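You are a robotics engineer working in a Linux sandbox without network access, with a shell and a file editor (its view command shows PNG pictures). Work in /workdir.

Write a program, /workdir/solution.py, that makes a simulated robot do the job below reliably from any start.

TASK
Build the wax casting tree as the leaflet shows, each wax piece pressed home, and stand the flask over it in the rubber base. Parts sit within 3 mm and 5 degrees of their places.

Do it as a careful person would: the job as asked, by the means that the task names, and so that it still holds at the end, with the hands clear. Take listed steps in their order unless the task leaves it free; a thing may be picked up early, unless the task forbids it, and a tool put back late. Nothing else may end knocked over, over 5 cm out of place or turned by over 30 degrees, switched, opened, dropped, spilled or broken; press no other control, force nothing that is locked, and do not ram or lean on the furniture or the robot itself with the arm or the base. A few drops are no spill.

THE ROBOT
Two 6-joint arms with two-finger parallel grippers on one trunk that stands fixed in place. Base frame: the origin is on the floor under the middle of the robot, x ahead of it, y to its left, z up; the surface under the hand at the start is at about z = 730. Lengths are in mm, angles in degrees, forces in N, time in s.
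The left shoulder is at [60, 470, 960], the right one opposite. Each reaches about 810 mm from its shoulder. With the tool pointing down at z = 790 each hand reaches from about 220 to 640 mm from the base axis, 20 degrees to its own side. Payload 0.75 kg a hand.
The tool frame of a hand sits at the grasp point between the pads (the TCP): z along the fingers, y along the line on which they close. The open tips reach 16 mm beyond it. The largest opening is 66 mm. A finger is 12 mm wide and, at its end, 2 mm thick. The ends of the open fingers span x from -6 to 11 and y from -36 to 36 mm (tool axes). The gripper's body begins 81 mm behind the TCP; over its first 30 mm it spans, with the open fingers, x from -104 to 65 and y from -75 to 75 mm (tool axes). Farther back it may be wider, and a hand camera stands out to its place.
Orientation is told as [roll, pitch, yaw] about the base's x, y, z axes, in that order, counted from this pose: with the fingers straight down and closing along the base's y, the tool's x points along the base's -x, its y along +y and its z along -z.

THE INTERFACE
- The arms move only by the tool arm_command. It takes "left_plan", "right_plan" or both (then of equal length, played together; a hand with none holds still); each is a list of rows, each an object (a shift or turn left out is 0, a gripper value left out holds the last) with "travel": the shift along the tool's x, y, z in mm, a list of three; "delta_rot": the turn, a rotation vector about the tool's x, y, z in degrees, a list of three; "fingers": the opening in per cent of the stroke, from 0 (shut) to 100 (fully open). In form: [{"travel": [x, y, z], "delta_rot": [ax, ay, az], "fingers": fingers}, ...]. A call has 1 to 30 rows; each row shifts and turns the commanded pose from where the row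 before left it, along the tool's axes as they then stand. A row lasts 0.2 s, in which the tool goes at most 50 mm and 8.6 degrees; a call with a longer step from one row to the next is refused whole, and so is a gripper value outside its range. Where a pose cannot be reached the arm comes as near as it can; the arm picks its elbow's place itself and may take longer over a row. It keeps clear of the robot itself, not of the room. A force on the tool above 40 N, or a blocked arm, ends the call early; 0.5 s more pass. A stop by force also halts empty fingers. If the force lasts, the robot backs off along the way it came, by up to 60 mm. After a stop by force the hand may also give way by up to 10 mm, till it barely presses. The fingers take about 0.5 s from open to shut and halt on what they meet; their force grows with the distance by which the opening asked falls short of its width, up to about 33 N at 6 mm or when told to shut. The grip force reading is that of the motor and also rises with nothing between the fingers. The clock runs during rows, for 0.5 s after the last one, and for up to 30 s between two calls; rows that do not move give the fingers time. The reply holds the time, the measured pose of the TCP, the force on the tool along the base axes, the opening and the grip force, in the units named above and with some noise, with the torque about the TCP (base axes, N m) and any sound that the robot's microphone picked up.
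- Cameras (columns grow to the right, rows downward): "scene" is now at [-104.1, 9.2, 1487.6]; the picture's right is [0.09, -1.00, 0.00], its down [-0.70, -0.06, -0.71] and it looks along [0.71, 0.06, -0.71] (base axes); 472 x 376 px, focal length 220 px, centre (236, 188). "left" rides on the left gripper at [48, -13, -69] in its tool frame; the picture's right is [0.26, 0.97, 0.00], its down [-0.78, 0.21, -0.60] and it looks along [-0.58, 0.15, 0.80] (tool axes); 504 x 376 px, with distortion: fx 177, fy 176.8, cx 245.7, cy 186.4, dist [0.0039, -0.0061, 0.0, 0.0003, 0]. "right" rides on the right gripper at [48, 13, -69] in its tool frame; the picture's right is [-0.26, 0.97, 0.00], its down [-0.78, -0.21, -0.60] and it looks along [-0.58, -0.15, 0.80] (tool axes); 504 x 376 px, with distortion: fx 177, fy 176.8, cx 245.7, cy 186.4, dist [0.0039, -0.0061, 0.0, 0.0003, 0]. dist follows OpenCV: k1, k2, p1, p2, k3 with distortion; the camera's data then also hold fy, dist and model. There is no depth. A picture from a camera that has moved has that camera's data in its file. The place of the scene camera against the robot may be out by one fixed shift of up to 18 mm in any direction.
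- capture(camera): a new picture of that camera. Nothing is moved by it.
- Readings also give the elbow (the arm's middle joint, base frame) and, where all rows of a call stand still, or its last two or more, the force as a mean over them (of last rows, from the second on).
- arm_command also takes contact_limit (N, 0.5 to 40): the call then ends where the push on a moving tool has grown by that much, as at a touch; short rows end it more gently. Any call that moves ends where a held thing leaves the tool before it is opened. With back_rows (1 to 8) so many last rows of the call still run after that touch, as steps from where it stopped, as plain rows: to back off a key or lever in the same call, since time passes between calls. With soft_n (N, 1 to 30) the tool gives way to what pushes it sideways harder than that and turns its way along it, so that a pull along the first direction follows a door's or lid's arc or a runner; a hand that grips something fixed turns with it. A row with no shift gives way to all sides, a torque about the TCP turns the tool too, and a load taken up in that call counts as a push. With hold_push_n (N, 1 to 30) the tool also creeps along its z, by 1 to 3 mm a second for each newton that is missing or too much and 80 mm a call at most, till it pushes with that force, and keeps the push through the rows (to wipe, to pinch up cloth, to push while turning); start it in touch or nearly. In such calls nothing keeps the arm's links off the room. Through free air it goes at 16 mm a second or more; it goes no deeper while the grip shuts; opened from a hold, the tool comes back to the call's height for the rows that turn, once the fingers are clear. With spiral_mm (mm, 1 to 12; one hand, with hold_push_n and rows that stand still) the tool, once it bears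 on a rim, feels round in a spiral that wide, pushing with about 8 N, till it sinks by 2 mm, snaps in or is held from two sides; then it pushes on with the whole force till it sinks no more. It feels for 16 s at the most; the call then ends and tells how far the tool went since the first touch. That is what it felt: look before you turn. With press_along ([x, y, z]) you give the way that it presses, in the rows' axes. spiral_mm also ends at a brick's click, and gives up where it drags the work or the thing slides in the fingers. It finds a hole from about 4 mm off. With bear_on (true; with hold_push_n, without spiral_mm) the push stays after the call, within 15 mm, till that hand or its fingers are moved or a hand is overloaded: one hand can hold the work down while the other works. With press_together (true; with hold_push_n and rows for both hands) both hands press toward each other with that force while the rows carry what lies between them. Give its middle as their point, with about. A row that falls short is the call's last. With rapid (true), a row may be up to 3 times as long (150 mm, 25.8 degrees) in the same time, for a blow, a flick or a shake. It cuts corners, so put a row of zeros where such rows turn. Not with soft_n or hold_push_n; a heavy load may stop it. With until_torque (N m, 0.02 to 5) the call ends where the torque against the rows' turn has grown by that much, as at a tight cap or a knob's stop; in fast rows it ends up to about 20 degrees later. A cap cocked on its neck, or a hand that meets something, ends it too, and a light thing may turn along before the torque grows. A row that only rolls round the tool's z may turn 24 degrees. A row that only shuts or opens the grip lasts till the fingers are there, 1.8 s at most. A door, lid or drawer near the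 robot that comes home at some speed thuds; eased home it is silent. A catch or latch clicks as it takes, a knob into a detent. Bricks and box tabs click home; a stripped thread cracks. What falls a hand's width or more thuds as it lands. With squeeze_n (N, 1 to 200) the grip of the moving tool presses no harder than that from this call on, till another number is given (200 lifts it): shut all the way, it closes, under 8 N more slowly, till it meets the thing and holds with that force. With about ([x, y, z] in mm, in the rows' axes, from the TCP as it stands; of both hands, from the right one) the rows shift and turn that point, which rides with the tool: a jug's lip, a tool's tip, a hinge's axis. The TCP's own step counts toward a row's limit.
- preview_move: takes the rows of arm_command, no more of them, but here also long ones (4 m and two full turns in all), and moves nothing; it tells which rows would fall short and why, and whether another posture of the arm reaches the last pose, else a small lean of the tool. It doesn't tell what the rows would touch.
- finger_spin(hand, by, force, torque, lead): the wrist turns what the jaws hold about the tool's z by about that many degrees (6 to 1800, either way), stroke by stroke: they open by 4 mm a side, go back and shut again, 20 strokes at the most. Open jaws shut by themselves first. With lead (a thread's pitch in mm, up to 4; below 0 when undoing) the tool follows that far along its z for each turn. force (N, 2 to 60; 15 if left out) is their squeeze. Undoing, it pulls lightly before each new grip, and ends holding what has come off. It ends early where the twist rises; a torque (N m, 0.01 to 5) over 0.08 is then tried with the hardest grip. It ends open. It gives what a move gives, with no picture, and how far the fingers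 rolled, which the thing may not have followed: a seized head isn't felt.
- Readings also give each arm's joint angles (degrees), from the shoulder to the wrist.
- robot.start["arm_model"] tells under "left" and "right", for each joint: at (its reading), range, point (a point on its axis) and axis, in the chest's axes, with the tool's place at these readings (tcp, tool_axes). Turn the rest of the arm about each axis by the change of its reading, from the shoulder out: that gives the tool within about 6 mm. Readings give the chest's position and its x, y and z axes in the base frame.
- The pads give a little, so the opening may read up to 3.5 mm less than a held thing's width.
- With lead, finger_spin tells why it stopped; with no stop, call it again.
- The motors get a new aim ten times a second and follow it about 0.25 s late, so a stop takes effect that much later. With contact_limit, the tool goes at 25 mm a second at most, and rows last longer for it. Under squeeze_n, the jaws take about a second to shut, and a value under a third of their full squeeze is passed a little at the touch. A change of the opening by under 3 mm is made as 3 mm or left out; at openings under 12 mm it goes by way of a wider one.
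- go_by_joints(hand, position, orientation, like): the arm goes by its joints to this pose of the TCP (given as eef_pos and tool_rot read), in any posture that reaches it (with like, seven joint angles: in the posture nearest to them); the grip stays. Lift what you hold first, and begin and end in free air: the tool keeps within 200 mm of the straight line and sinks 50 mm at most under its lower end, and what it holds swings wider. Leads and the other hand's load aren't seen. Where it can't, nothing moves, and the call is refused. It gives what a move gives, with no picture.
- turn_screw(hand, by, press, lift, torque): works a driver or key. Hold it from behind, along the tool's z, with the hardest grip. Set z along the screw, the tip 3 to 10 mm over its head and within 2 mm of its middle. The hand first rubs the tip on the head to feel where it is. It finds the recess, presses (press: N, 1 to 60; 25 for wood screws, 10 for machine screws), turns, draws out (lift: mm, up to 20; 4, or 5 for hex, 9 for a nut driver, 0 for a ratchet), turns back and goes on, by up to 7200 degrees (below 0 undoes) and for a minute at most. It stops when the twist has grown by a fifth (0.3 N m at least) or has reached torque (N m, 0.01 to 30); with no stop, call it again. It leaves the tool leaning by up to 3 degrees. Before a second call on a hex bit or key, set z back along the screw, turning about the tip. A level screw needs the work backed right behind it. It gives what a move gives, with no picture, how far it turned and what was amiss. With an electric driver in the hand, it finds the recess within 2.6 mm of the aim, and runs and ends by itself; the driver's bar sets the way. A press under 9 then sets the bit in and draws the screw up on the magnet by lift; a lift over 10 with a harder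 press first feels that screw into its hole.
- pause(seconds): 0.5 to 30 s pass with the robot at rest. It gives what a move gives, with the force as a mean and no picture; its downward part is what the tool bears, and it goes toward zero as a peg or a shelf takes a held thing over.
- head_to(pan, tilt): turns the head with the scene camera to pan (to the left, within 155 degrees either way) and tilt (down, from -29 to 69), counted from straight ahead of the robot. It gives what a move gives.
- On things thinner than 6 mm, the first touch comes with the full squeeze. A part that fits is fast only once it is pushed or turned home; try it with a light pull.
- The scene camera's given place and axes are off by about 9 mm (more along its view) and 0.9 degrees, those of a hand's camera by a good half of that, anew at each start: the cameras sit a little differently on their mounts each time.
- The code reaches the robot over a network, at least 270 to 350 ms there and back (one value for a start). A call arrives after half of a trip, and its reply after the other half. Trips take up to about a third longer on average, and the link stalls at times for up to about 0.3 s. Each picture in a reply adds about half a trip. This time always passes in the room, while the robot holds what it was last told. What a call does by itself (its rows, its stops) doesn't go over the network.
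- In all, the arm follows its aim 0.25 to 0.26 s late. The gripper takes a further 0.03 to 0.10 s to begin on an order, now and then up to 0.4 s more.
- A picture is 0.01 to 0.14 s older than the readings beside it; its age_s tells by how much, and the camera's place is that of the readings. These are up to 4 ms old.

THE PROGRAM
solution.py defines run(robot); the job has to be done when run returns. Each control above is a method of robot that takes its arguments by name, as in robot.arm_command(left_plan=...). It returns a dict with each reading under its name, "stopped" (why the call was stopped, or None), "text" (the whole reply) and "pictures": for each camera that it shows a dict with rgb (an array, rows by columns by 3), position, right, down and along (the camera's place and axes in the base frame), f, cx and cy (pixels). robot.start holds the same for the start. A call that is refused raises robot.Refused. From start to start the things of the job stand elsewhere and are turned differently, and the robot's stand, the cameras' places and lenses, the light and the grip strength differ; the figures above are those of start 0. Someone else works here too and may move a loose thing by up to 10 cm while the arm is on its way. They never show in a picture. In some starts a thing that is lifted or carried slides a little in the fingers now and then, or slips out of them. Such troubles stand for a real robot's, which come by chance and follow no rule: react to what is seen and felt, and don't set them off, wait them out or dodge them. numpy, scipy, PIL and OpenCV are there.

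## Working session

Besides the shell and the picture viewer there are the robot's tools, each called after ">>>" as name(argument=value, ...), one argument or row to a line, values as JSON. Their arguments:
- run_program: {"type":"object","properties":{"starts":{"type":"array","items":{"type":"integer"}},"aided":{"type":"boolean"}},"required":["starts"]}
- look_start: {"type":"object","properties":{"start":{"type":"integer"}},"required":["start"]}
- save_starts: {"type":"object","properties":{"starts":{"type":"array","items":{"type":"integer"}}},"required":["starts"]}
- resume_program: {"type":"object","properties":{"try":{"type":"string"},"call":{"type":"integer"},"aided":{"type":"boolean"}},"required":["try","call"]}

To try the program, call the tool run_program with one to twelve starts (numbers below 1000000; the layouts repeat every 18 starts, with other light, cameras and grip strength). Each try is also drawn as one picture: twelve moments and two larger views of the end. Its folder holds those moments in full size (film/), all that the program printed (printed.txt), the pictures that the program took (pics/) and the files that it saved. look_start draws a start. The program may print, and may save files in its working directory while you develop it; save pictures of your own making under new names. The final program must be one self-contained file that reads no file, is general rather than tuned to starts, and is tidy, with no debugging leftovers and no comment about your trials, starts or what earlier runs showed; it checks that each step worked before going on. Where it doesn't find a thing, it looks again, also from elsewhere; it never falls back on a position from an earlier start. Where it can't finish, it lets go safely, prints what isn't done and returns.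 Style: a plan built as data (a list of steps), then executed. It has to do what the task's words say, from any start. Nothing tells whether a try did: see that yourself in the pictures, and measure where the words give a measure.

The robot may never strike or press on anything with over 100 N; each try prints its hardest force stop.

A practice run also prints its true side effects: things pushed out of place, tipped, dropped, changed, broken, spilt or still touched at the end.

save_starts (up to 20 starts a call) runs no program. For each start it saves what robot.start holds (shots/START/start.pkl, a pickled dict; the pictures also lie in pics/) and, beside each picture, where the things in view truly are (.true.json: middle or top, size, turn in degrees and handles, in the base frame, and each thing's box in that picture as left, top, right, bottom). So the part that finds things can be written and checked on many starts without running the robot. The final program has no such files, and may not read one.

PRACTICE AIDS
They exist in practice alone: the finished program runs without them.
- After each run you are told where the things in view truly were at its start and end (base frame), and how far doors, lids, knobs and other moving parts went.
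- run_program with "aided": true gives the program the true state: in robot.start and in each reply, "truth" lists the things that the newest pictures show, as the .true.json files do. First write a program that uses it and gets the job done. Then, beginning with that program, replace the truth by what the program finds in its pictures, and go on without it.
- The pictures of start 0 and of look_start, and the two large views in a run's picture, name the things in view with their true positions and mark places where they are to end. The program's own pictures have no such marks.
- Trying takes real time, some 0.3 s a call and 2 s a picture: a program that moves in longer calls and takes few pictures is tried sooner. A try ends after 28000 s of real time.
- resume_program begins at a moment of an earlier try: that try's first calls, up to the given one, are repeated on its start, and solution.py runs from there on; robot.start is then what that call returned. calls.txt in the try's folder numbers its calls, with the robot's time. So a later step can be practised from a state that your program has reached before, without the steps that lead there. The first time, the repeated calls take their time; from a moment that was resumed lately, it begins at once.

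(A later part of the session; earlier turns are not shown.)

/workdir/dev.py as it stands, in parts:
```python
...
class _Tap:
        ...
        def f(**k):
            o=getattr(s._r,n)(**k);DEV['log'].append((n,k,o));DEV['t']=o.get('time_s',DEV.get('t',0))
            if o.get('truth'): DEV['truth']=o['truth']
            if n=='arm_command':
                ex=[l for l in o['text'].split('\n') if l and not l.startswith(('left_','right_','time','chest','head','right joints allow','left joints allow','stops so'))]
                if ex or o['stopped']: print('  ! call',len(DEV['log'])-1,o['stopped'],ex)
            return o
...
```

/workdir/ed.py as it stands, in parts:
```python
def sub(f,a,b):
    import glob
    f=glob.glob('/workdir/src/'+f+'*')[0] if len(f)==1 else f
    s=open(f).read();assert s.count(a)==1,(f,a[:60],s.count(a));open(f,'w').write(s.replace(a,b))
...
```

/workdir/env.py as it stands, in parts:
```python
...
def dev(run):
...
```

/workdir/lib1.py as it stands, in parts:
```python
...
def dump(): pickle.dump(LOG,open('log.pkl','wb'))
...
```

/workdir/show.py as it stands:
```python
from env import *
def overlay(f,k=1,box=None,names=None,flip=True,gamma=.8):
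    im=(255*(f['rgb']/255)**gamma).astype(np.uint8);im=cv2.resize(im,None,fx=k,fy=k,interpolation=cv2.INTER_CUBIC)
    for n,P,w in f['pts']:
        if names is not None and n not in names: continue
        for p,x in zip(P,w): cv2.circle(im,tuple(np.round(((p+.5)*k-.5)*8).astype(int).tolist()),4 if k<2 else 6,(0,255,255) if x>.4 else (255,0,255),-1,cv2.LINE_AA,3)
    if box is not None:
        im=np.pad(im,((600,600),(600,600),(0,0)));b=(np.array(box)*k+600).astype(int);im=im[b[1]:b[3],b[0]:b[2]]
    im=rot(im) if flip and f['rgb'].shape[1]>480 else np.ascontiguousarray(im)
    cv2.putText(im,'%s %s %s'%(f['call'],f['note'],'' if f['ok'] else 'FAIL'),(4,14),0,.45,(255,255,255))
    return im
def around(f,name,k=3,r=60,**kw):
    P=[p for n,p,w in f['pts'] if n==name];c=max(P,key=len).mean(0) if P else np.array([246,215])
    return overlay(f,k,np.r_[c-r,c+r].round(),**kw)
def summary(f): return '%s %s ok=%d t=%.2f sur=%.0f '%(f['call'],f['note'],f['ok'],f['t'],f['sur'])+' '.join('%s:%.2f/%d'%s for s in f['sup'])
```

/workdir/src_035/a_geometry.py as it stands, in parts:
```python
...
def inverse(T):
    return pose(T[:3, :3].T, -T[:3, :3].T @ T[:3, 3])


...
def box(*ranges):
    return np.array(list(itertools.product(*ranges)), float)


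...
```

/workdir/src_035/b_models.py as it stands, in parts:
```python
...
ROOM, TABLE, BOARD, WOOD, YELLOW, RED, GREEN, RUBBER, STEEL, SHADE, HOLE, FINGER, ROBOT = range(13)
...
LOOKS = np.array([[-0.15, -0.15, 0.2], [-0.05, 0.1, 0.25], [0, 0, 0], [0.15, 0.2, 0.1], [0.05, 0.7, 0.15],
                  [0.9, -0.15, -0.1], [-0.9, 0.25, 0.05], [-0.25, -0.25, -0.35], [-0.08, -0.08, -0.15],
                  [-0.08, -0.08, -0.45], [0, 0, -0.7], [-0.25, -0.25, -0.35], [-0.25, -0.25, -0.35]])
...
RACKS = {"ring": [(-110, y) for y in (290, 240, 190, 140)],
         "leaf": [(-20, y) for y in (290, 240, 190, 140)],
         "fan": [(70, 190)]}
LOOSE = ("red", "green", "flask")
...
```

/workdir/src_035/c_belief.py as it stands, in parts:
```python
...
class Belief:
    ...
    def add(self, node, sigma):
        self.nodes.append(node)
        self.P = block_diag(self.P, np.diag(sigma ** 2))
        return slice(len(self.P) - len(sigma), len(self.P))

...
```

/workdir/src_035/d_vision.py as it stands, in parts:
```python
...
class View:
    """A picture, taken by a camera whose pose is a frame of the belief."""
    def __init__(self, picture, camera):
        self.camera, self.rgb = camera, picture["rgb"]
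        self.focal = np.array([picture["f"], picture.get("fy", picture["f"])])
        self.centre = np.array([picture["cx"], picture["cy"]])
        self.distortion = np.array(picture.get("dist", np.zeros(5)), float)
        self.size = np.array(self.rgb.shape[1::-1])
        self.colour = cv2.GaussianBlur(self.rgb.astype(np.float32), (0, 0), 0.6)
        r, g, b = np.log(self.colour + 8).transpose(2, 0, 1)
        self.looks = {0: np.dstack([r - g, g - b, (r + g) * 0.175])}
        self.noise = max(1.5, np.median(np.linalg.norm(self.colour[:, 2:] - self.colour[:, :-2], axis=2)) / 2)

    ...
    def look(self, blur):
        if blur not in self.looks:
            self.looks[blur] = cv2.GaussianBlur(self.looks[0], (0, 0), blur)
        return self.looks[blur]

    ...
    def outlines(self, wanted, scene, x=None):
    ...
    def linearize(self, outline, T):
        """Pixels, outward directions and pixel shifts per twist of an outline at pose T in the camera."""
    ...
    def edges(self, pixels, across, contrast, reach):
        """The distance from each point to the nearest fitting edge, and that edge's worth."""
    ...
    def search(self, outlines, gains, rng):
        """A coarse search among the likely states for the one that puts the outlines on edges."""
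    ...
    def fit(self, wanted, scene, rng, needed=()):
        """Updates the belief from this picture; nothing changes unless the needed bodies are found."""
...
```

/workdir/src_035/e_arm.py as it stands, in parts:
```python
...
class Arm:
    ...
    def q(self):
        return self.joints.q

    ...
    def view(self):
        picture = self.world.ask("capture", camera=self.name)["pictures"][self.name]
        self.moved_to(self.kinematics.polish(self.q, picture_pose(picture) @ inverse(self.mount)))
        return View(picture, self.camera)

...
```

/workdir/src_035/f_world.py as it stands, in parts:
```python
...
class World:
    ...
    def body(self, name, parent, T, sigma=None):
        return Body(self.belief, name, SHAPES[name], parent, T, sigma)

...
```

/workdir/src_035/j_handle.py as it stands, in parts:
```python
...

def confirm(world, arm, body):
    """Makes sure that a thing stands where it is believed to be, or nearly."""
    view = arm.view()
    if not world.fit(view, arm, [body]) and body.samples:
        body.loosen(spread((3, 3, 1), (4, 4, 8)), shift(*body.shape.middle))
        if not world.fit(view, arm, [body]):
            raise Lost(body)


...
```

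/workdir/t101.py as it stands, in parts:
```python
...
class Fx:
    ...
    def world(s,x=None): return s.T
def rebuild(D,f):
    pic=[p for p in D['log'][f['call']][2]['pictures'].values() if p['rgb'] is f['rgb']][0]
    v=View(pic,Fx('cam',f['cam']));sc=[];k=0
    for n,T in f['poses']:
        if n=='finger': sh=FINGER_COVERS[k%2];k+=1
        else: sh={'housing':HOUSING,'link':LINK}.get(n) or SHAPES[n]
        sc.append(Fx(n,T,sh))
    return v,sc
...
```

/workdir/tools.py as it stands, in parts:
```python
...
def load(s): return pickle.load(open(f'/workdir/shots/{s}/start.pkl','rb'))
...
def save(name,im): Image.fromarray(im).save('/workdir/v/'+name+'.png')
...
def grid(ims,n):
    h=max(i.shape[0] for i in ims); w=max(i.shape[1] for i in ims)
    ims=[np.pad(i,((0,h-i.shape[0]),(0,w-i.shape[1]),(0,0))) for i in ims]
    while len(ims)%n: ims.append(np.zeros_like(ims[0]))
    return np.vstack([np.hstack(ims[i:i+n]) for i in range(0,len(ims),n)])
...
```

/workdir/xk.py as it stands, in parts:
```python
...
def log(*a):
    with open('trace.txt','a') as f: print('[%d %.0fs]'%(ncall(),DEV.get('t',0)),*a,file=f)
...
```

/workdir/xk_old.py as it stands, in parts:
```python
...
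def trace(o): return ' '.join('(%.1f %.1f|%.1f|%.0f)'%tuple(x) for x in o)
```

```bash
cd /workdir; export OMP_NUM_THREADS=1 OPENBLAS_NUM_THREADS=1; cat > t103.py <<'E'
from show import *
D=dev('035_start56');f=[f for f in D['fits'] if f['call']==264][0]
P=max([p for n,p,w in f['pts'] if n=='leaf'],key=len);c=P.mean(0).round().astype(int);print(c)
for dy in (-12,0,12):
    print(f['rgb'][c[1]+dy,c[0]-10:c[0]+12].T)
D2=dev('035_start64')
ims=[around(f,'leaf',6,35,names=[]),around(f,'leaf',6,35)]
for g in D2['fits']:
    if g['note']=='confirm' and min([s for n,s,k in g['sup'] if n=='leaf' and k>100],default=1)<.55: print(summary(g)[:150]);ims.append(around(g,'leaf',6,35))
save('a',grid(ims[:6],3))
E
python3 t103.py
```

```text
[274  53]
[[159 160 160 155 154 156 151 147 145 142 150 210 255 255 255 255 255 222 181 145 120 105]
 [103 102 101  98  97  97  96  91  91  89  99 160 207 208 205 202 198 164 125  94  75  64]
 [ 52  53  54  47  47  51  50  46  43  36  33  74 102  93  85  83  87  66  47  35  30  28]]
[[161 163 159 160 157 155 153 158 203 252 255 255 255 255 252 193 147 150 159 157 155 156]
 [106 104 100 104 101 101  99 107 158 216 227 230 228 229 210 144  94  96 103 104 103 103]
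 [ 54  56  52  55  52  52  46  41  71 111 112 113 113 113 104  53  21  39  53  56  56  55]]
[[154 156 158 162 161 196 255 255 255 255 255 242 169 148 161 166 163 165 169 158 101  60]
 [102 102 101 106 109 151 224 226 225 226 222 198 118  92 105 109 104 107 116 112  63  35]
 [ 52  53  53  54  48  70 124 117 112 113 112 102  34  23  44  55  55  58  67  70  33  10]]
243 confirm ok=1 t=0.47 sur=0 board:0.79/283 base:0.88/19 ring:0.83/44 ring:0.86/41 leaf:0.42/118 leaf:0.49/100 leaf:0.24/70 leaf:0.33/53 fan:0.71/59 
306 confirm ok=1 t=0.46 sur=0 board:0.78/216 base:0.80/51 ring:0.80/50 ring:0.84/24 ring:0.81/66 leaf:0.80/42 leaf:0.91/41 leaf:0.61/127 leaf:0.54/103
```

View /workdir/v/a.png

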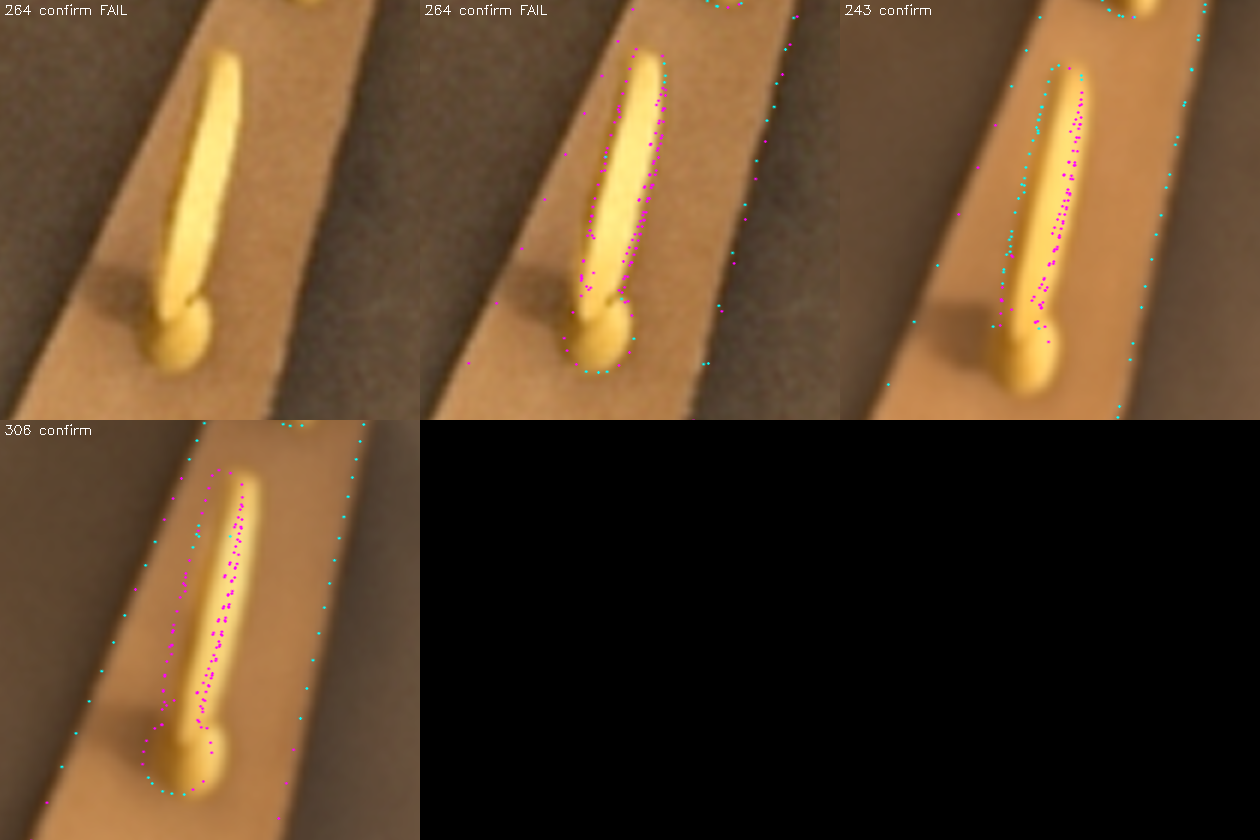

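```bash
cd /workdir; export OMP_NUM_THREADS=1 OPENBLAS_NUM_THREADS=1; cat > t104.py <<'E'
# dataset of outlines with crops
from t101 import *
rng=np.random.default_rng(0);out=[]
pairs=[(a,b) for a in range(11) for b in range(12)];PC=np.array([LOOKS[a]-LOOKS[b] for a,b in pairs])
for run in sorted(glob.glob('runs/035_*'))+['runs/034_start%d'%s for s in (42,47,49,54)]+['runs/032_start%d'%s for s in (24,37,40)]:
    D=dev(run.split('/')[1]);seen=set()
    for f in D['fits'][::-1]:
        if f['call']<20 or f['call'] in seen or f['rgb'].shape[1]<480: continue
        if not f['ok'] and f['note']!='confirm': continue
        seen.add(f['call'])
        v,sc=rebuild(D,f)
        W=[b for b in sc if b.name in('leaf','ring','fan','red','green') and np.linalg.norm(b.T[:3,3]-f['cam'][:3,3])<190]
        if not W: continue
        for o in v.outlines(W,sc):
            u=o.contrast.any(1)
            if u.sum()<55: continue
            P,m,_=v.linearize(o,inverse(f['cam'])@o.body.T);P,m,c=P[u],m[u],o.contrast[u]
            inner={'red':RED,'green':GREEN}.get(o.body.name,YELLOW)
            d=np.abs(c[:,None]-PC).sum(2)+1e-3*(np.array(pairs)[:,0]!=inner);mat=np.array(pairs)[d.argmin(1)]
            a=np.maximum(P.min(0)-25,0).astype(int);b=(P.max(0)+25).astype(int)
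            out.append(dict(run=int(run.split('start')[1]),call=f['call'],name=o.body.name,note=f['note'],P=(P-a).astype(np.float32),m=m.astype(np.float32),mat=mat.astype(np.int8),rgb=f['rgb'][a[1]:b[1],a[0]:b[0]].copy(),noise=v.noise))
    print(run,len(out),flush=True)
pickle.dump(out,open('outl.pkl','wb'))
E
time python3 t104.py | tail -1; ls -la outl.pkl
```

```text
runs/032_start40 7793
-rw-r--r-- 1 agent agent 259733243 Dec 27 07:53 outl.pkl
real	1m33.175s
user	1m30.567s
sys	0m2.023s
```

```bash
cd /workdir; export OMP_NUM_THREADS=1 OPENBLAS_NUM_THREADS=1; cat > t105.py <<'E'
from env import *
O=pickle.load(open('outl.pkl','rb'));rng=np.random.default_rng(0)
O=[o for i,o in enumerate(O) if i%9==0 or (o['run'] in (56,64) and o['name']=='leaf' and i%2==0)]
L0=LOOKS.copy()
def mk(o,look):
    v=View(dict(rgb=o['rgb'],f=177,cx=0,cy=0),None);v.noise=o['noise'];v.looks={0:look(v.colour).astype(np.float32)};return v
def logs(off=8,lin=0,k=1):
    def f(c):
        r,g,b=np.log(c+off).transpose(2,0,1);return np.dstack([k*(r-g),k*(g-b)+lin*(c[...,1]-c[...,2]),k*(r+g)*.175])
    return f
def glare(a,t0=200,t1=245):
    def f(c):
        r,g,b=np.log(c+8).transpose(2,0,1)
        return np.dstack([r-g,g-b+a*np.clip((c[...,0]-t0)/(t1-t0),0,1)*np.clip((c[...,1]-c[...,2]-40)/50,0,1),(r+g)*.175])
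    return f
def cap(m):
    def f(c):
        r,g,b=np.log(c+8).transpose(2,0,1)
        return np.dstack([r-g,g-b+m*np.maximum(c[...,1]-c[...,2]-60,0),(r+g)*.175])
    return f
def sup(v,o,L,centre):
    S=box(range(-2,3),range(-2,3)).astype(float)+centre;n=len(o['P']);c=L[o['mat'][:,0]]-L[o['mat'][:,1]]
    P=(o['P'][None]+S[:,None]).reshape(-1,2);e,w=v.edges(P[::1],np.tile(o['m'],(len(S),1)),np.tile(c,(len(S),1)),1.5)
    return (w*(np.abs(e)<1)).reshape(len(S),n).mean(1).max()
def Y(y): L=L0.copy();L[YELLOW]=y;return L
V={'now':(logs(),L0),'Y':(logs(),Y([0,.55,.3])),'off25':(logs(25,0,1.2),L0),'lin':(logs(8,1/200),L0),'glare.5':(glare(.5),L0),'cap100':(cap(1/100),L0),'cap60':(cap(1/60),L0),'cap100Y':(cap(1/100),Y([0,.65,.25]))}
names=np.array([o['name'] for o in O]);hard=np.array([o['run'] in(56,64) and o['name']=='leaf' for o in O]);yel=np.isin(names,list(RACKS))
ang=rng.uniform(0,6.28,len(O));W=10*np.c_[np.cos(ang),np.sin(ang)]
for k in sys.argv[1:]:
    f,L=V[k];R=[]
    for o,w in zip(O,W):
        v=mk(o,f);R.append((sup(v,o,L,0),sup(v,o,L,w)))
    R=np.array(R);q=lambda x,p:np.percentile(x,p).round(2)
    print(k,'hard',q(R[hard,0],[1,5,10,25,50]),'yellow',q(R[yel&~hard,0],[1,5,25,50]),'wrong',q(R[yel,1],[50,90,99]),'tiers',q(R[~yel,0],[1,5,50]),q(R[~yel,1],[50,90,99]),flush=True)
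E
(python3 t105.py now Y off25 lin > o1.txt &  python3 t105.py glare.5 cap100 cap60 cap100Y > o2.txt; wait); cat o1.txt o2.txt
```

```text
now hard [0.12 0.24 0.35 0.46 0.64] yellow [0.43 0.53 0.67 0.76] wrong [0.16 0.39 0.6 ] tiers [0.53 0.63 0.78] [0.14 0.27 0.37]
Y hard [0.27 0.44 0.5  0.62 0.73] yellow [0.44 0.55 0.69 0.78] wrong [0.15 0.39 0.6 ] tiers [0.53 0.63 0.78] [0.14 0.27 0.37]
off25 hard [0.19 0.34 0.45 0.57 0.72] yellow [0.46 0.56 0.69 0.78] wrong [0.14 0.38 0.6 ] tiers [0.55 0.65 0.81] [0.12 0.27 0.36]
lin hard [0.37 0.53 0.6  0.72 0.8 ] yellow [0.48 0.59 0.71 0.8 ] wrong [0.16 0.41 0.64] tiers [0.54 0.63 0.79] [0.14 0.27 0.37]
glare.5 hard [0.36 0.58 0.61 0.72 0.79] yellow [0.44 0.55 0.68 0.77] wrong [0.16 0.4  0.62] tiers [0.53 0.63 0.78] [0.14 0.27 0.37]
cap100 hard [0.36 0.56 0.61 0.73 0.8 ] yellow [0.44 0.56 0.7  0.78] wrong [0.16 0.39 0.62] tiers [0.53 0.63 0.78] [0.14 0.27 0.37]
cap60 hard [0.36 0.58 0.63 0.73 0.81] yellow [0.44 0.57 0.71 0.79] wrong [0.16 0.4  0.63] tiers [0.53 0.63 0.78] [0.14 0.27 0.37]
cap100Y hard [0.34 0.57 0.63 0.74 0.81] yellow [0.46 0.58 0.7  0.79] wrong [0.16 0.39 0.62] tiers [0.53 0.63 0.78] [0.14 0.27 0.37]
```

```bash
cd /workdir; export OMP_NUM_THREADS=1 OPENBLAS_NUM_THREADS=1; grep -c . runs/035_*/trace.txt | tr '\n' ' '; echo; grep "Trying\|Giving" runs/035_*/printed.txt | cut -c6-120 | uniq -c; cat yaws.py; python3 yaws.py $(ls runs | grep 035_) 
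```

```text
runs/035_start43/trace.txt:256 runs/035_start45/trace.txt:235 runs/035_start56/trace.txt:275 runs/035_start57/trace.txt:229 runs/035_start59/trace.txt:229 runs/035_start62/trace.txt:233 runs/035_start64/trace.txt:228 runs/035_start66/trace.txt:227 runs/035_start68/trace.txt:223 runs/035_start69/trace.txt:259 runs/035_start70/trace.txt:233 runs/035_start71/trace.txt:232 
     10 035_start56/printed.txt:Trying again: the leaf is not where it was.
# true yaw of each piece against its tier right after release, with the grip used
from env import *
import re
for run in sys.argv[1:]:
    D=dev(run);L=open(glob.glob(f'runs/{run}*/trace.txt')[0]).read().split('\n');out=[]
    base0=int(re.match(r'\[(\d+)',L[0]).group(1))
    for l in L:
        if 'PICK' in l: p=l
        m=re.match(r'\[(\d+) .*released (ring|leaf|fan) at \[(.*?)\]',l)
        if m and 'relay' not in p:
            i=int(m.group(1))-base0;T=D['log'][i][2].get('truth',[]);est=float(m.group(3).split()[-1])
            tier=[t for t in T if t['name'].startswith('red' if m.group(2)=='ring' else 'green')]
            if not tier: continue
            to=np.array(re.search(r'to \[(.*?)\]',p).group(1).split(),float);c=np.array(tier[0]['centre'][:2])
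            by=float(l.replace(']',' ').split()[-1]);w=c+carry(spin(by),[*to[:2],0])[:2]
            P=[t for t in T if m.group(2) in t['name'] and 'wax' in t['name'] and np.linalg.norm(t['centre'][:2]-w)<6]
            if P: out.append('%s%s k%s%s: %+.0f (est %+.1f; base err %+.1f)'%(p.split('PICK ')[1][0].upper(),m.group(2),re.search(r'askew (\S+)',p).group(1),' E' if 'EDGE' in p else '',wrap(P[0]['yaw']-tier[0]['yaw'],90),wrap(est,180),wrap(by-tier[0]['yaw'],90)))
    print(run,' | '.join(out))
035_start43 Lring k0: +1 (est +1.5; base err -0.6) | Lring k0: +1 (est +0.5; base err +0.3) | Lring k0: -1 (est -1.0; base err +0.2) | Lring k0: +0 (est -0.5; base err +0.3) | Lleaf k0: +0 (est +0.3; base err -0.5) | Lleaf k0: +0 (est +0.2; base err -0.6) | Lleaf k0: -1 (est +1.0; base err +0.1) | Lleaf k0: +1 (est +0.4; base err -0.2) | Lfan k0: -1 (est +0.3; base err -0.3)
035_start45 Lring k0: +2 (est +0.1; base err +0.0) | Lring k0: +1 (est -1.0; base err +0.0) | Lring k0: -1 (est -1.2; base err +0.2) | Lring k0: -1 (est +0.2; base err -0.4) | Lleaf k0: +0 (est +0.2; base err -0.2) | Lleaf k0: -2 (est +2.9; base err +0.1) | Lleaf k0: +0 (est -0.4; base err -0.3) | Lleaf k0: +0 (est +0.7; base err -0.5) | Lfan k0: -1 (est +0.2; base err -0.6)
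035_start56 Lring k0: +1 (est -0.9; base err +0.3) | Lring k0: +1 (est +0.1; base err +0.4) | Lring k0: +1 (est -0.2; base err +0.1) | Lring k0: +0 (est -0.1; base err -0.3) | Lleaf k0: -1 (est +0.2; base err +0.5) | Lleaf k0: +2 (est +0.6; base err +0.1) | Lleaf k0: +2 (est +1.1; base err +0.3) | Lleaf k0: +1 (est +0.7; base err +0.1) | Lfan k0: +0 (est +1.1; base err +0.0)
035_start57 Lring k0: +2 (est -0.2; base err +1.1) | Lring k0: +0 (est +0.2; base err +0.9) | Lring k0: +2 (est -0.3; base err +0.5) | Lring k0: +1 (est -0.1; base err +0.5) | Lleaf k0: -2 (est -0.2; base err +0.5) | Lleaf k0: -2 (est -0.1; base err +0.3) | Lleaf k0: +0 (est -0.2; base err +0.2) | Lleaf k0: +0 (est -0.2; base err +0.6) | Lfan k0: +1 (est +0.8; base err +0.6)
035_start59 Lring k0: +0 (est -0.2; base err -1.2) | Lring k0: +1 (est +0.4; base err -1.2) | Lring k0: +0 (est +0.7; base err -0.9) | Lring k0: +1 (est +1.3; base err -0.5) | Lleaf k0: -1 (est +1.5; base err -1.0) | Lleaf k0: -2 (est +1.1; base err -1.2) | Lleaf k0: -2 (est +0.2; base err -1.1) | Lleaf k0: +1 (est +1.7; base err -1.0) | Lfan k0: -1 (est +1.5; base err -1.1)
035_start62 Lring k0: +1 (est +0.6; base err +0.3) | Lring k0: +0 (est +0.3; base err -0.3) | Lring k0: +1 (est +0.7; base err -0.1) | Lring k0: +1 (est +0.9; base err -0.5) | Lleaf k0: -1 (est +1.5; base err +0.1) | Lleaf k0: -1 (est +1.0; base err -0.2) | Lleaf k0: -1 (est +0.3; base err +0.2) | Lleaf k0: -1 (est +0.6; base err -0.5) | Lfan k0: +0 (est +2.5; base err -0.4)
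035_start64 Lring k0: +1 (est +1.5; base err +0.1) | Lring k0: +1 (est +1.2; base err +0.0) | Lring k0: +1 (est -0.3; base err -0.2) | Lring k0: +0 (est +0.2; base err +0.0) | Lleaf k0: -1 (est +1.1; base err +0.0) | Lleaf k0: +0 (est +1.0; base err +0.2) | Lleaf k0: +0 (est +1.0; base err +0.1) | Lleaf k0: -1 (est +1.0; base err -0.6) | Lfan k0: +1 (est +2.4; base err -1.0)
035_start66 Lring k0: -2 (est -0.4; base err -0.8) | Lring k0: +1 (est +0.2; base err +0.3) | Lring k0: +1 (est +0.6; base err +0.6) | Lring k0: +0 (est -0.5; base err +0.2) | Lleaf k0: -1 (est +0.7; base err -0.7) | Lleaf k0: +2 (est +1.1; base err -0.9) | Lleaf k0: -3 (est +0.0; base err -0.1) | Lleaf k0: +1 (est +0.5; base err -1.2) | Lfan k0: +0 (est +1.3; base err -0.5)
035_start68 Lring k0: +0 (est +1.1; base err +0.4) | Lring k0: +0 (est -0.5; base err +0.9) | Lring k0: +1 (est +0.4; base err +0.8) | Lring k0: -1 (est -0.3; base err +1.1) | Lleaf k0: +0 (est +1.4; base err +0.5) | Lleaf k0: -1 (est +0.9; base err +0.8) | Lleaf k0: -1 (est -0.1; base err +0.8) | Lleaf k0: +0 (est +0.9; base err +1.5) | Lfan k0: +0 (est +1.7; base err +1.0)
035_start69 Rring k0: +1 (est +0.5; base err -0.4) | Rring k0: -1 (est -0.4; base err -1.4) | Rring k9: -1 (est -0.7; base err -0.2) | Rring k0: -1 (est +0.0; base err -1.1) | Rleaf k0: +0 (est -1.0; base err -0.7) | Rleaf k0: -1 (est -0.7; base err -1.3) | Rleaf k0: -2 (est -0.3; base err -1.3) | Rleaf k0: +2 (est -1.0; base err -0.5) | Rfan k0: +1 (est -1.0; base err -1.4)
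035_start70 Lring k0: +3 (est +1.6; base err +1.0) | Lring k0: +1 (est +0.5; base err +1.2) | Lring k0: +2 (est +0.7; base err +0.7) | Lring k0: +0 (est +0.5; base err +0.5) | Lleaf k0: +0 (est +0.3; base err +1.2) | Lleaf k0: -1 (est -0.7; base err +1.1) | Lleaf k0: -1 (est -0.1; base err +1.1) | Lleaf k0: -2 (est +0.1; base err +0.6) | Lfan k0: +0 (est +0.3; base err +1.7)
035_start71 Lring k0: +1 (est -0.5; base err +0.2) | Lring k0: +2 (est +0.2; base err +0.7) | Lring k0: +1 (est +1.3; base err -0.2) | Lring k0: +0 (est +0.6; base err +0.5) | Lleaf k0: +0 (est +0.0; base err +1.0) | Lleaf k0: -1 (est -0.5; base err +0.3) | Lleaf k0: -1 (est -0.3; base err +0.6) | Lleaf k0: -1 (est +0.9; base err +0.0) | Lfan k0: +0 (est +2.3; base err +0.2)
```

```bash
cd /workdir; awk -F'[][ ]' '$2>=328 && $2<=395' runs/035_start69/trace.txt | cut -c1-250
```

```text
[328 762s]   push 8: (-0.6 -0.4|0.1|11) 12: (-1.1 -0.5|-1.0|15) ['snap']
[332 768s]   confirm leaf sup 0.81/119 moved [ 0.1 -0.2 -0.   0.1 -0.1 -0.1]
[332 768s]  released leaf at [-0.1 -0.  -0.   0.1 -0.1 -0.3] sup 0.81/119 base [-0.   1.2 -0.2 -0.1  0.  -0.3]
[332 768s] STASH
[332 768s] PICK left leaf at [-19.8 290.2   4.6] tilt 42 askew 0 to [-110.  240.    5.] relay   cpu 78
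[335 782s]   confirm leaf sup 0.83/114 moved [-0.1 -0.1 -0.4 -0.1  0.1  0.1]
[337 786s]   confirm leaf sup 0.71/131 moved [-0.1 -0.1 -0.   0.   0.   0.1]
[339 790s]   confirm leaf sup 0.86/128 moved [-0.1  0.  -0.1  0.  -0.   0. ]
[340 793s]  shut: off [ 0.6 -0.5  0.3  0.3 -0.4 -0.4] gap 3.6 F [ 0.  1. -0.]
[342 797s]   study 1 sup 0.75/66 f0.78 at [88.1 49.1 23.4 -4.8  0.7 -0.2] sd [0.3  1.61 0.73] slip [-0.8  0.1  0.9  0.3 -4.1 -0.1]
[342 797s]  held: gap 3.6 slip [-0.8  0.1  0.9  0.3 -4.1 -0.1] F [-2.  1. -1.]
[344 808s]   observer True [  96. -112.   75.] own [-11.  91.  99.]
[346 808s]   study 11 sup 0.71/72 f0.77 at [-0.5  3.2 33.7  2.7  0.4  0.3] sd [0.26 0.49 0.23] slip [-0.7  0.2  1.4 -0.  -1.4  0.1]
[349 813s]   study 11 sup 0.64/68 f0.63 at [-1.5  1.7 16.2  2.8  0.7 -0.1] sd [0.23 0.39 0.18] slip [ 0.2  0.1  1.6 -0.4  1.2  0.1]
[352 819s]   lower True (0.4 0.3|12.9|4) (0.2 0.0|9.5|5) (0.4 -0.2|8.0|5)
[353 822s]   enter None 4~: (-0.8 -0.3|2.1|5) []
[356 824s]   study 11 sup 0.87/54 f0.75 at [-0.7  2.1  1.1  2.3  0.4  0.4] sd [0.27 0.63 0.18] slip [ 0.1  0.1  0.8 -0.5  3.5  0.3]
[359 831s]   confirm leaf sup 0.71/144 moved [-0.5  0.1 -0.1 -0.2  0.1  0.9]
[359 831s]  released leaf at [-0.5  0.1 -0.  -0.2  0.1  1.2] sup 0.71/144 base [-0.1  1.2 -0.2 -0.1  0.  -0.5]
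[359 831s] STASH
[359 831s] PICK right leaf at [-110.5  240.1    5. ] tilt 42 askew 0 to [ 17.7 -17.7  31.5]    cpu 87
[362 843s]   confirm leaf sup 0.80/130 moved [ 0.1 -0.2 -0.1  0.1  0.1 -0.1]
[364 847s]   confirm leaf sup 0.93/156 moved [-0.1  0.1  0.1  0.1  0.1 -0.2]
[366 850s]   confirm leaf sup 0.93/152 moved [-0.   0.1  0.   0.1  0.  -0.1]
[370 857s]  shut: off [ 0.  -0.3 -0.   0.2  0.1 -0.3] gap 3.6 F [-3. -5.  0.]
[372 860s]   study 1 sup 0.87/77 f0.86 at [-126.   259.   -53.6    2.1    0.1    0.1] sd [2.94 2.02 0.75] slip [-0.1  0.1 -0.5 -0.2 -2.4 -0. ]
[372 860s]  held: gap 3.6 slip [-0.1  0.1 -0.5 -0.2 -2.4 -0. ] F [-3. -4. -1.]
[374 874s]   observer True [-140.   45.   95.] own [-13. -84.  96.]
[376 874s]   study 11 sup 0.79/60 f0.89 at [-2.7 -0.8 35.1 -1.9  0.2 -0.1] sd [0.2  0.24 0.15] slip [-0.1  0.4  0.  -0.1  0.3  0.1]
[379 879s]   study 11 sup 0.92/46 f0.94 at [ 0.2  1.7 19.5  0.2  0.  -0.3] sd [0.18 0.25 0.14] slip [-0.1  0.4  0.  -0.2  0.6  0. ]
[384 888s]   lower True (0.1 0.2|17.9|5) (-0.2 0.1|16.0|4) (-0.5 0.3|14.6|3) (-0.8 0.0|11.7|3) (-0.3 0.4|8.7|3)
[385 892s]   enter None 4~: (-1.7 -1.5|1.0|6) []
[388 894s]   study 11 sup 0.85/68 f0.81 at [-0.2  0.3  1.4  0.4  0.5  1.1] sd [0.23 0.42 0.14] slip [-0.2  0.4  0.1 -0.   0.1 -0.2]
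[391 901s]   push 8: (-0.2 -0.1|1.0|2) 12: (-0.1 -0.1|0.5|11) 16: (-0.3 -0.1|-0.9|18) ['snap']
[395 908s]   confirm leaf sup 0.87/125 moved [-0.  -0.1 -0.   0.2 -0.2 -1.4]
[395 908s]  released leaf at [-0.2 -0.  -0.   0.2 -0.2 -1. ] sup 0.87/125 base [ 0.6  0.1 -0.2 -0.1  0.  -1.5]
[395 908s] STASH
[395 908s] === step 7 press the fan into the top cpu 92
[395 908s] PICK left fan at [ 70.  189.9   5.2] tilt 42 askew 0 to [-20. 140.   5.] relay   cpu 94
```

```bash
cd /workdir; export OMP_NUM_THREADS=1 OPENBLAS_NUM_THREADS=1; cat > e13.py <<'E'
from ed import *
sub('d','''        self.looks = {0: np.dstack([r - g, g - b, (r + g) * 0.175])}
''','''        glare = np.maximum(self.colour[..., 1] - self.colour[..., 2] - 60, 0) / 100  # overexposed yellow is pale
        self.looks = {0: np.dstack([r - g, g - b + glare, (r + g) * 0.175])}
''')
sub('j','''    confirm(world, arm, body)
    try:
        for rise, step in ((18, 10), (last, 4)):''','''    if body.name in LOOSE:
        confirm(world, arm, body)
    else:
        world.fit(arm.view(), arm)
    try:
        for rise, step in ((18, 10), (last, 4)):''')
E
python3 e13.py; cat src/a_geometry.py src/g_motion.py
```

```text
"""Builds the wax casting tree and stands the flask over it.

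Every thing is a solid model whose outline is fitted to the camera pictures. One Kalman filter
holds the places of the things together with the errors of the arms and of the cameras.
Lengths are in mm and joint angles in degrees.
"""
import contextlib
import functools
import itertools

import cv2
import numpy as np
from scipy.linalg import block_diag
from scipy.spatial import ConvexHull
from scipy.spatial.distance import cdist
from scipy.spatial.transform import Rotation

# ------------------------------------------------------------------------------------ geometry

EX, EY, EZ = np.eye(3)
DEG = np.pi / 180


class Trouble(Exception):
    """A step could not be done."""


def unit(v):
    return v / np.maximum(np.linalg.norm(v, axis=-1, keepdims=True), 1e-12)


def skew(v):
    return np.array([[0, -v[2], v[1]], [v[2], 0, -v[0]], [-v[1], v[0], 0]])


def turn(vector):
    """The rotation matrix of a rotation vector in radians."""
    angle = max(np.linalg.norm(vector), 1e-12)
    K = skew(np.asarray(vector) / angle)
    return np.eye(3) + np.sin(angle) * K + (1 - np.cos(angle)) * K @ K


def pose(R=np.eye(3), p=(0, 0, 0)):
    T = np.eye(4)
    T[:3, :3], T[:3, 3] = R, p
    return T


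def shift(x=0, y=0, z=0):
    return pose(p=(x, y, z))


def spin(degrees, axis=EZ):
    return pose(turn(axis * degrees * DEG))


def inverse(T):
    return pose(T[:3, :3].T, -T[:3, :3].T @ T[:3, 3])


def carry(T, points):
    return np.asarray(points) @ T[:3, :3].T + T[:3, 3]


def twist(x):
    return pose(turn(x[3:]), x[:3])


def untwist(T):
    return np.r_[T[:3, 3], Rotation.from_matrix(T[:3, :3]).as_rotvec()]


def adjoint(T):
    R = T[:3, :3]
    return np.block([[R, skew(T[:3, 3]) @ R], [np.zeros((3, 3)), R]])


def between(A, B, share):
    return A @ twist(share * untwist(inverse(A) @ B))


def heading(T):
    return np.arctan2(T[1, 0], T[0, 0]) / DEG


def angle_between(a, b):
    return np.arccos(np.clip(unit(a) @ unit(b), -1, 1)) / DEG


def wrap(angle, period=360):
    return (angle + period / 2) % period - period / 2


def spread(mm, degrees):
    """Six standard deviations of a pose; each argument is one number or three."""
    return np.r_[np.ones(3) * mm, np.ones(3) * degrees * DEG]


def distinct(rows, cell):
    """One of the rows for each cell of a grid."""
    return rows[np.unique(np.round(rows / cell) + 0.0, axis=0, return_index=True)[1]]


def box(*ranges):
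    return np.array(list(itertools.product(*ranges)), float)


def circle(radius, sides):
    t = np.arange(sides + 1) * 2 * np.pi / sides
    return radius * (1 + (np.pi / sides) ** 2 / 3) * np.c_[np.cos(t), np.sin(t)]


def rod(a, b, radius, end_radius=None, sides=16):
    a, b = np.array(a, float), np.array(b, float)
    along = unit(b - a)
    across = unit(np.cross(along, EY if abs(along[1]) < 0.9 else EX))
    rim = circle(1, sides)[1:] @ [across, np.cross(along, across)]
    return np.vstack([a + radius * rim, b + (end_radius or radius) * rim])


def post(x, y, low, high, radius, end_radius=None, sides=16):
    return rod([x, y, low], [x, y, high], radius, end_radius, sides)


def lathe(section, sides):
    """The convex pieces of a ring whose section is given as (radius, z) corners."""
    rims = np.array([np.c_[circle(r, sides), np.full(sides + 1, z)] for r, z in section])
    return [rims[:, i:i + 2].reshape(-1, 3) for i in range(sides)]


def tube(inner, outer, low, high, sides=36):
    return lathe(list(itertools.product((inner, outer), (low, high))), sides)


def loft(sections):
    return [np.vstack(pair) for pair in zip(sections, sections[1:])]


class Shape:
    """A solid made of convex parts, given as (material, list of corner arrays) pairs."""

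    def __init__(self, *groups):
        self.parts = [corners for _, parts in groups for corners in parts]
        self.material = np.array([material for material, parts in groups for _ in parts])
        self.faces, balls, edges = [], [], []
        for number, corners in enumerate(self.parts):
            hull = ConvexHull(corners)
            normals = hull.equations[:, :3]
            self.faces.append(distinct(hull.equations, 1e-4))
            middle = (corners.min(0) + corners.max(0)) / 2
            balls.append([*middle, np.linalg.norm(corners - middle, axis=1).max()])
            edges += [[*corners[face[i - 1]], *corners[face[i - 2]], *normals[f], *normals[other], number]
                      for f, face in enumerate(hull.simplices) for i, other in enumerate(hull.neighbors[f])
                      if other > f and normals[f] @ normals[other] < 0.99999]
        most = max(map(len, self.faces))
        self.planes = np.array([np.vstack([p, np.tile(p[0], (most - len(p), 1))]) for p in self.faces])
        self.balls, self.edges = np.array(balls), np.array(edges)
        self.corners = np.vstack(self.parts)
        self.middle, self.half = (self.corners.min(0) + self.corners.max(0)) / 2, np.ptp(self.corners, axis=0) / 2
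        self.radius = np.linalg.norm(self.corners - self.middle, axis=1).max()
        self.probes = distinct(self.corners, 2 + self.radius / 12)

    def cast(self, eye, rays):
        """Distance, material and surface normal where each ray first meets the solid."""
        offset = self.balls[:, :3] - eye
        tangent = (offset ** 2).sum(1) - self.balls[:, 3] ** 2
        near = offset @ rays.T > np.where(tangent > 0, np.sqrt(np.abs(tangent)), -np.inf)[:, None]
        nearness, material, normal = np.full(len(rays), 1e-9), np.full(len(rays), ROOM), np.zeros_like(rays)
        for part in np.flatnonzero(near.any(1)):
            ray, normals = np.flatnonzero(near[part]), self.faces[part][:, :3]
            height = normals @ eye + self.faces[part][:, 3] + 1e-9
            crossing = (normals / -height[:, None]) @ rays[ray].T
            entries = crossing[height > 0]
            entry = entries.min(0) if len(entries) else 0
            hit = entry > np.maximum(crossing[height < 0].max(0), nearness[ray])
            if hit.any():
                nearness[ray[hit]], material[ray[hit]] = entry[hit], self.material[part]
                normal[ray[hit]] = normals[height > 0][entries[:, hit].argmin(0)]
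        return 1 / nearness, material, normal

    def outline(self, eye, step):
        """Points on the outline and the creases, a given angle apart, with their outward normals."""
        a, b, first, second = np.split(self.edges[:, :12], 4, axis=1)
        front, other = ((eye - a) * first).sum(1) > 0, ((eye - a) * second).sum(1) > 0
        keep = (front != other) | (front & ((first * second).sum(1) < 0.5))
        a, b, outward, part = a[keep], b[keep], (first + second)[keep], self.edges[keep, 12].astype(int)
        length = np.linalg.norm(unit(a - eye) - unit(b - eye), axis=1) / step
        ends = np.r_[0, np.cumsum(length)]
        at = np.arange(0.5, ends[-1])
        i = np.searchsorted(ends, at) - 1
        points = a[i] + ((at - ends[i]) / length[i])[:, None] * (b - a)[i]
        normals = unit(np.cross((b - a)[i], points - eye))
        normals *= np.sign((normals * outward[i]).sum(1) + 1e-9)[:, None]
        return points, normals, self.material[part[i]]

    def filling(self, step):
        """A grid of points that fills the solid."""
        grid = self.middle + box(*[np.arange(step / 2 - half, half, step) for half in self.half])
        return grid[np.any([(grid @ p[:, :3].T + p[:, 3]).max(1) < 0 for p in self.planes], axis=0)]

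    def clearance(self, points, radii, within):
        """A lower bound of the distance between the solid and a set of balls."""
        near = (np.abs(points - self.middle) - self.half).max(1) - radii < within
        if not near.any():
            return within
        points, radii = points[near], radii[near]
        rough = np.linalg.norm(points[:, None] - self.balls[:, :3], axis=2) - self.balls[:, 3]
        i, part = np.nonzero(rough - radii[:, None] < within)
        planes = self.planes[part]
        distance = (np.einsum("nfj,nj->nf", planes[..., :3], points[i]) + planes[..., 3]).max(1)
        return (np.maximum(distance, rough[i, part]) - radii[i]).min(initial=within)


# -------------------------------------------------------------------------------------- motion

PARKED = np.array([0, 0, 105, 0, 62, 0.0])
HOVER = 25.0
STRAY = 100.0  # how far someone else may move a loose thing
SWAY = 4.0  # the room that a carried thing gets to sag and swing, for each newton of its weight


class Room:
    """The free space of an arm, at one opening and with its load, above a floor and among all that stands still."""

    def __init__(self, world, arm, gap, spare=(), alone=False, floor=0):
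        bodies = [body for body in world.things + world.fixtures if body not in spare and body is not arm.held]
        solids, other = [(body.shape, body.world(), 0) for body in bodies], world.other(arm)
        descent, parts = (other.move.seat.rise, other.parts + [other.held]) if other.held else (0, other.parts)
        for drop in () if alone else np.linspace(0, descent, int(descent / 35 + 1.9)):
            solids += [(body.shape, shift(z=-drop) @ body.world(), 6) for body in parts]
        self.solids = [(shape, inverse(T), margin) for shape, T, margin in solids]
        self.bounds = np.array([[*carry(T, shape.middle), shape.radius + margin] for shape, T, margin in solids])
        loose = [body for body in bodies if body.name in LOOSE and not body.placed]
        self.loose = np.reshape([[*body.middle[:2], carry(body.world(), body.shape.corners)[:, 2].max(),
                                  body.shape.half[0]] for body in loose], (-1, 4))
        self.arm, self.gap, self.floor, self.rng = arm, gap, floor, world.rng
        probes = carry(arm.held.T, arm.held.shape.probes) if arm.held and arm.held not in spare else []
        self.load = np.array([[*probe, 0 if alone else SWAY * arm.weight] for probe in probes])

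    def gaps(self, q, within=15):
        """The arm's clearance in a posture from each solid and, last, from the floor."""
        points, radii = self.arm.balls(q, self.gap, self.load)
        gaps = np.minimum(np.r_[(cdist(self.bounds[:, :3], points) - radii).min(1) - self.bounds[:, 3],
                                (points[:, 2] - radii).min() - self.floor], within)
        for i in np.flatnonzero(gaps[:-1] < within):
            shape, T, margin = self.solids[i]
            gaps[i] = shape.clearance(carry(T, points), radii + margin, within)
        return gaps

    def at(self, q, within=15):
        return -np.inf if np.isnan(q).any() else self.gaps(q, within).min()

    def leeway(self, q, stray=STRAY):
        """The arm's clearance in a posture, wherever the loose things may have strayed to."""
        points, radii = self.arm.balls(q, self.gap, self.load)
        aside = cdist(self.loose[:, :2], points[:, :2]) - self.loose[:, 3:] - stray
        return (np.maximum(aside, points[:, 2] - self.loose[:, 2:3]) - radii).min(initial=STRAY)

    def route(self, start, goal, patience):
        """The corners of a free joint path, or None.

        Two trees grow from its ends: first upwards, to pass high over the loose things, then by chance.
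        """
        place = lambda q: self.arm.kinematics.forward(q)[:2, 3]
        ends = [(q, self.gaps(q, 20) - 0.5, place(q), self.leeway(q) - 5) for q in (start, goal)]

        def clear(q, need):
            eased = np.minimum(*(gaps + need / 12 * np.abs(q - end).max() for end, gaps, _, _ in ends))
            return (self.gaps(q, 20) > np.minimum(need, eased)).all()

        def aloft(q):
            return self.leeway(q) > min(20, *(room + max(np.hypot(*place(q) - xy) - 25, 0) for _, _, xy, room in ends))

        def free(a, b):
            return all(aloft(q) and clear(q, 16) if attempt < 24 else clear(q, 16 - attempt / 40)
                       for q in self.rng.permutation(np.linspace(a, b, int(np.abs(b - a).max() / 1.2) + 2)))

        trees = [[start]], [[goal]]
        for attempt in range(patience if ends[1][1].min() > -1 else 0):
            mine, theirs = trees[attempt % 2], trees[1 - attempt % 2]
            if attempt:
                path = mine[-1] if attempt < 24 else mine[self.rng.integers(len(mine))]
                step = np.array([0, -3.0, 0, 0, 0, 0]) + self.rng.normal(size=6) * (attempt >= 24) * [3, 3, 4, 5, 5, 5]
                q = path[-1] + step * (1 if attempt < 24 else self.rng.uniform(0.4, 3))
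                if not (within_limits(q) and free(path[-1], q)):
                    continue
                mine.append(path + [q])
            rest = theirs[-1] if attempt < 24 else min(theirs, key=lambda way: way[-1][1] + self.rng.normal(0, 8))
            if free(mine[-1][-1], rest[-1]):
                corners = (mine[-1] + rest[::-1])[::-1 if attempt % 2 else 1]
                for i in range(len(corners) - 2, 0, -1):
                    if free(corners[i - 1], corners[i + 1]):
                        del corners[i]
                return corners
        return None


def check_hold(arm):
    if arm.held and arm.gap < arm.move.grip.width * 0.5 - 0.5:
        raise Lost(arm.held)


def is_parked(arm):
    return np.abs(arm.q - PARKED).max() < 5


def travel(world, arm, goal, gap=None, speed=35, priority=True, floor=0):
    """Takes an arm to a posture round all obstacles; an empty hand goes to the given opening.

    An arm with priority has the other one parked if that is in its way.
    """
    other = world.other(arm)
    priority = priority and not other.held and not is_parked(other)
    for _ in range(3):
        corners = Room(world, arm, max(arm.gap, gap or 0), floor=floor).route(arm.q, goal, 16 if priority else 300)
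        if corners:
            done = arm.follow([q for a, b in zip(corners, corners[1:]) for q in arm.glide(a, b, speed)], gap)
            check_hold(arm)
            if done:
                return
        elif priority:
            priority = False
            with contextlib.suppress(Trouble):
                park(world, other)
        else:
            break
    raise Trouble(f"the {arm.name} arm finds no free way")


def park(world, arm, priority=False):
    if not is_parked(arm):
        travel(world, arm, PARKED, speed=45, priority=priority)


def clear_hands(world):
    for arm in world.arms:
        park(world, arm, priority=True)


def vantages(world, arm, points, eyes, floor):
    """Postures, turned by chance, that put the camera at the eyes with the points in view beside the hand."""
    rng, count, (x, y, _) = world.rng, len(eyes), (points.mean(0) - eyes).T
    angles = np.c_[np.arctan2(y, x) / DEG + rng.uniform(-55, 55, count), -rng.uniform(-5, 70, count), rng.normal(0, 10, count)]
    poses = np.tile(np.eye(4), (count, 1, 1))
    poses[:, :3, :3] = Rotation.from_euler("ZYX", angles, degrees=True).as_matrix() @ TOOL_DOWN
    poses[:, :3, 3] = eyes - poses[:, :3, :3] @ arm.camera.T[:3, 3]
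    postures = arm.angles_for(poses)
    rays = unit(points - eyes[:, None]) @ poses[:, :3, :3]
    seen = rays @ arm.camera.T[:3, :3]
    good = (np.abs(seen[..., :2]) < seen[..., 2:] * [1.1, 0.85]).all((1, 2)) & ~np.isnan(postures[:, 0])
    good = np.flatnonzero(good & (np.minimum(poses[:, 2, 3], eyes[:, 2]) > floor))
    hand = arm.covers + [arm.housing]
    for margin in (0.12 * EX, -0.12 * EX, 0.12 * EY, -0.12 * EY):
        sights = unit(rays[good] + margin).reshape(-1, 3)
        hits = first_hits(hand, [part.T for part in hand], arm.camera.T[:3, 3], sights)[1]
        good = good[(hits == ROOM).reshape(len(good), len(points)).all(1)]
    return postures[good], eyes[good]


def watch(world, arm, points, distances, cost, floor=0, ignored=()):
    """Takes an arm to the best place from which its camera has a clear view; tells if there is one.

    The cost is a function of the camera's positions, and floor is the least height of the hand.
    """
    rng, count = world.rng, 3000
    away = Rotation.from_euler("ZY", rng.uniform((-180, -75), (180, -5), (count, 2)), degrees=True).apply(EX)
    eyes = points.mean(0) + away * rng.uniform(*distances, (count, 1))
    scene = [body for body in world.scene() if body not in arm.parts and body not in ignored]
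    poses = [body.world() for body in scene]
    for point in points:
        eyes = eyes[first_hits(scene, poses, point, unit(eyes - point))[0] > np.linalg.norm(eyes - point, axis=1)]
    if not len(eyes):
        return False
    eyes = eyes[np.argsort(cost(eyes))[(rng.random(15000) ** 2 * len(eyes)).astype(int)]]
    postures, eyes = vantages(world, arm, points, eyes, max(floor, world.board.position[2]) + 25)
    effort = np.abs(postures - arm.q).max(1) + 5 * np.maximum(np.abs(postures[:, 3]) - 90, 0)
    postures = postures[np.argsort(cost(eyes) + 0.001 * effort)]
    room = Room(world, arm, arm.gap, floor=floor)
    ranks = np.unique((np.linspace(0, 1, 700, endpoint=False) ** 2 * len(postures)).astype(int))[:len(postures)]
    free = (posture for stray, need, tried in ((STRAY / 2, 17, ranks[:len(ranks) // 2]), (0, 12, ranks))
            for posture in postures[tried] if room.leeway(posture, stray) > 0 and room.at(posture, 18) > need)
    for posture in itertools.islice(free, 3):
        try:
            travel(world, arm, posture, floor=floor)
            return True
        except Trouble:
            continue
    return False
```

```bash
cd /workdir; export OMP_NUM_THREADS=1 OPENBLAS_NUM_THREADS=1; cat > t106.py <<'E'
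import re,glob,numpy as np,sys
for p in sorted(sum([glob.glob('runs/%s*/trace.txt'%a) for a in sys.argv[1:]],[])):
    last=None;out=[]
    for l in open(p):
        if 'PICK' in l: nm=l.split('PICK ')[1].split()[1];last=np.zeros(6)
        m=re.search(r'study.*slip \[(.*?)\]',l)
        if m and last is not None:
            s=np.array(m.group(1).split(),float);d=s-last;last=s
            if np.abs(d[:3]).max()>2.2 or np.abs(d[3:]).max()>8: out.append('%s@%s %s'%(nm,l.split()[0][1:],d.round(0)))
        if 'TROUBLE' in l: out.append(l.split('TROUBLE')[1].strip()[:30])
    print(p[5:17],*out[:9],sep=' | ')
E
python3 t106.py 032 034 035
```

```text
032_start24/ | the tree does not turn
032_start37/
032_start40/
032_start43/ | the flask is nowhere to be see | the flask is nowhere to be see | the flask is nowhere to be see | the flask is nowhere to be see | the flask is nowhere to be see | the flask is nowhere to be see | the flask is nowhere to be see | the flask is nowhere to be see
034_start42/ | the left arm cannot reach | the left arm cannot reach
034_start43/ | fan@384 [-2. -0.  0. -0. -2. -0.] | the fan does not go in | the fan is not in its seat | flask@531 [ 2.  0. -4. -1.  5.  4.] | flask@534 [-3.  0.  5. -1. -6. -5.]
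034_start45/ | the red is not where it was | the red cannot be taken to its | the red is not where it was | the red is not where it was | the red is nowhere to be seen | the red is not where it was | the red is nowhere to be seen | the red is nowhere to be seen
034_start47/ | ring@107 [ 2. -1.  1. -1. 14. -0.] | ring@202 [ -2.  -0.  -3.  -0. -17.  -0.] | ring@210 [-2.  0.  2.  0.  5. -0.] | leaf@314 [ 0. -0. -3. -1. -5.  0.]
034_start49/ | flask@418 [ 2.  0.  0. -0. -0. -4.]
034_start54/ | flask@440 [-5.  0. -1.  2. -0.  4.] | flask@445 [ 3.  1. -1.  2. -5. -2.]
035_start43/
035_start45/ | flask@457 [ 4. -0. -0. -2. -2.  2.]
035_start56/ | the right arm finds no free wa | the leaf is not where it was | the leaf is not where it was | the leaf is not where it was | the leaf is not where it was | the leaf is not where it was | the leaf is not where it was | the leaf is not where it was | the leaf is not where it was
035_start57/
035_start59/ | flask@422 [-3.  0.  0.  0.  2. -1.]
035_start62/
035_start64/ | leaf@258 [ 3. -0.  2. -0.  6.  0.] | leaf@284 [-3.  0.  2.  1. -1. -0.] | leaf@288 [ 4. -0. -2. -0.  2.  0.] | fan@378 [ 3. -0. -1.  0.  6. -1.] | flask@419 [-3.  0.  0.  1.  1.  2.] | flask@428 [ 4.  0. -0.  0. -0. -4.]
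035_start66/
035_start68/
035_start69/
035_start70/
035_start71/
```

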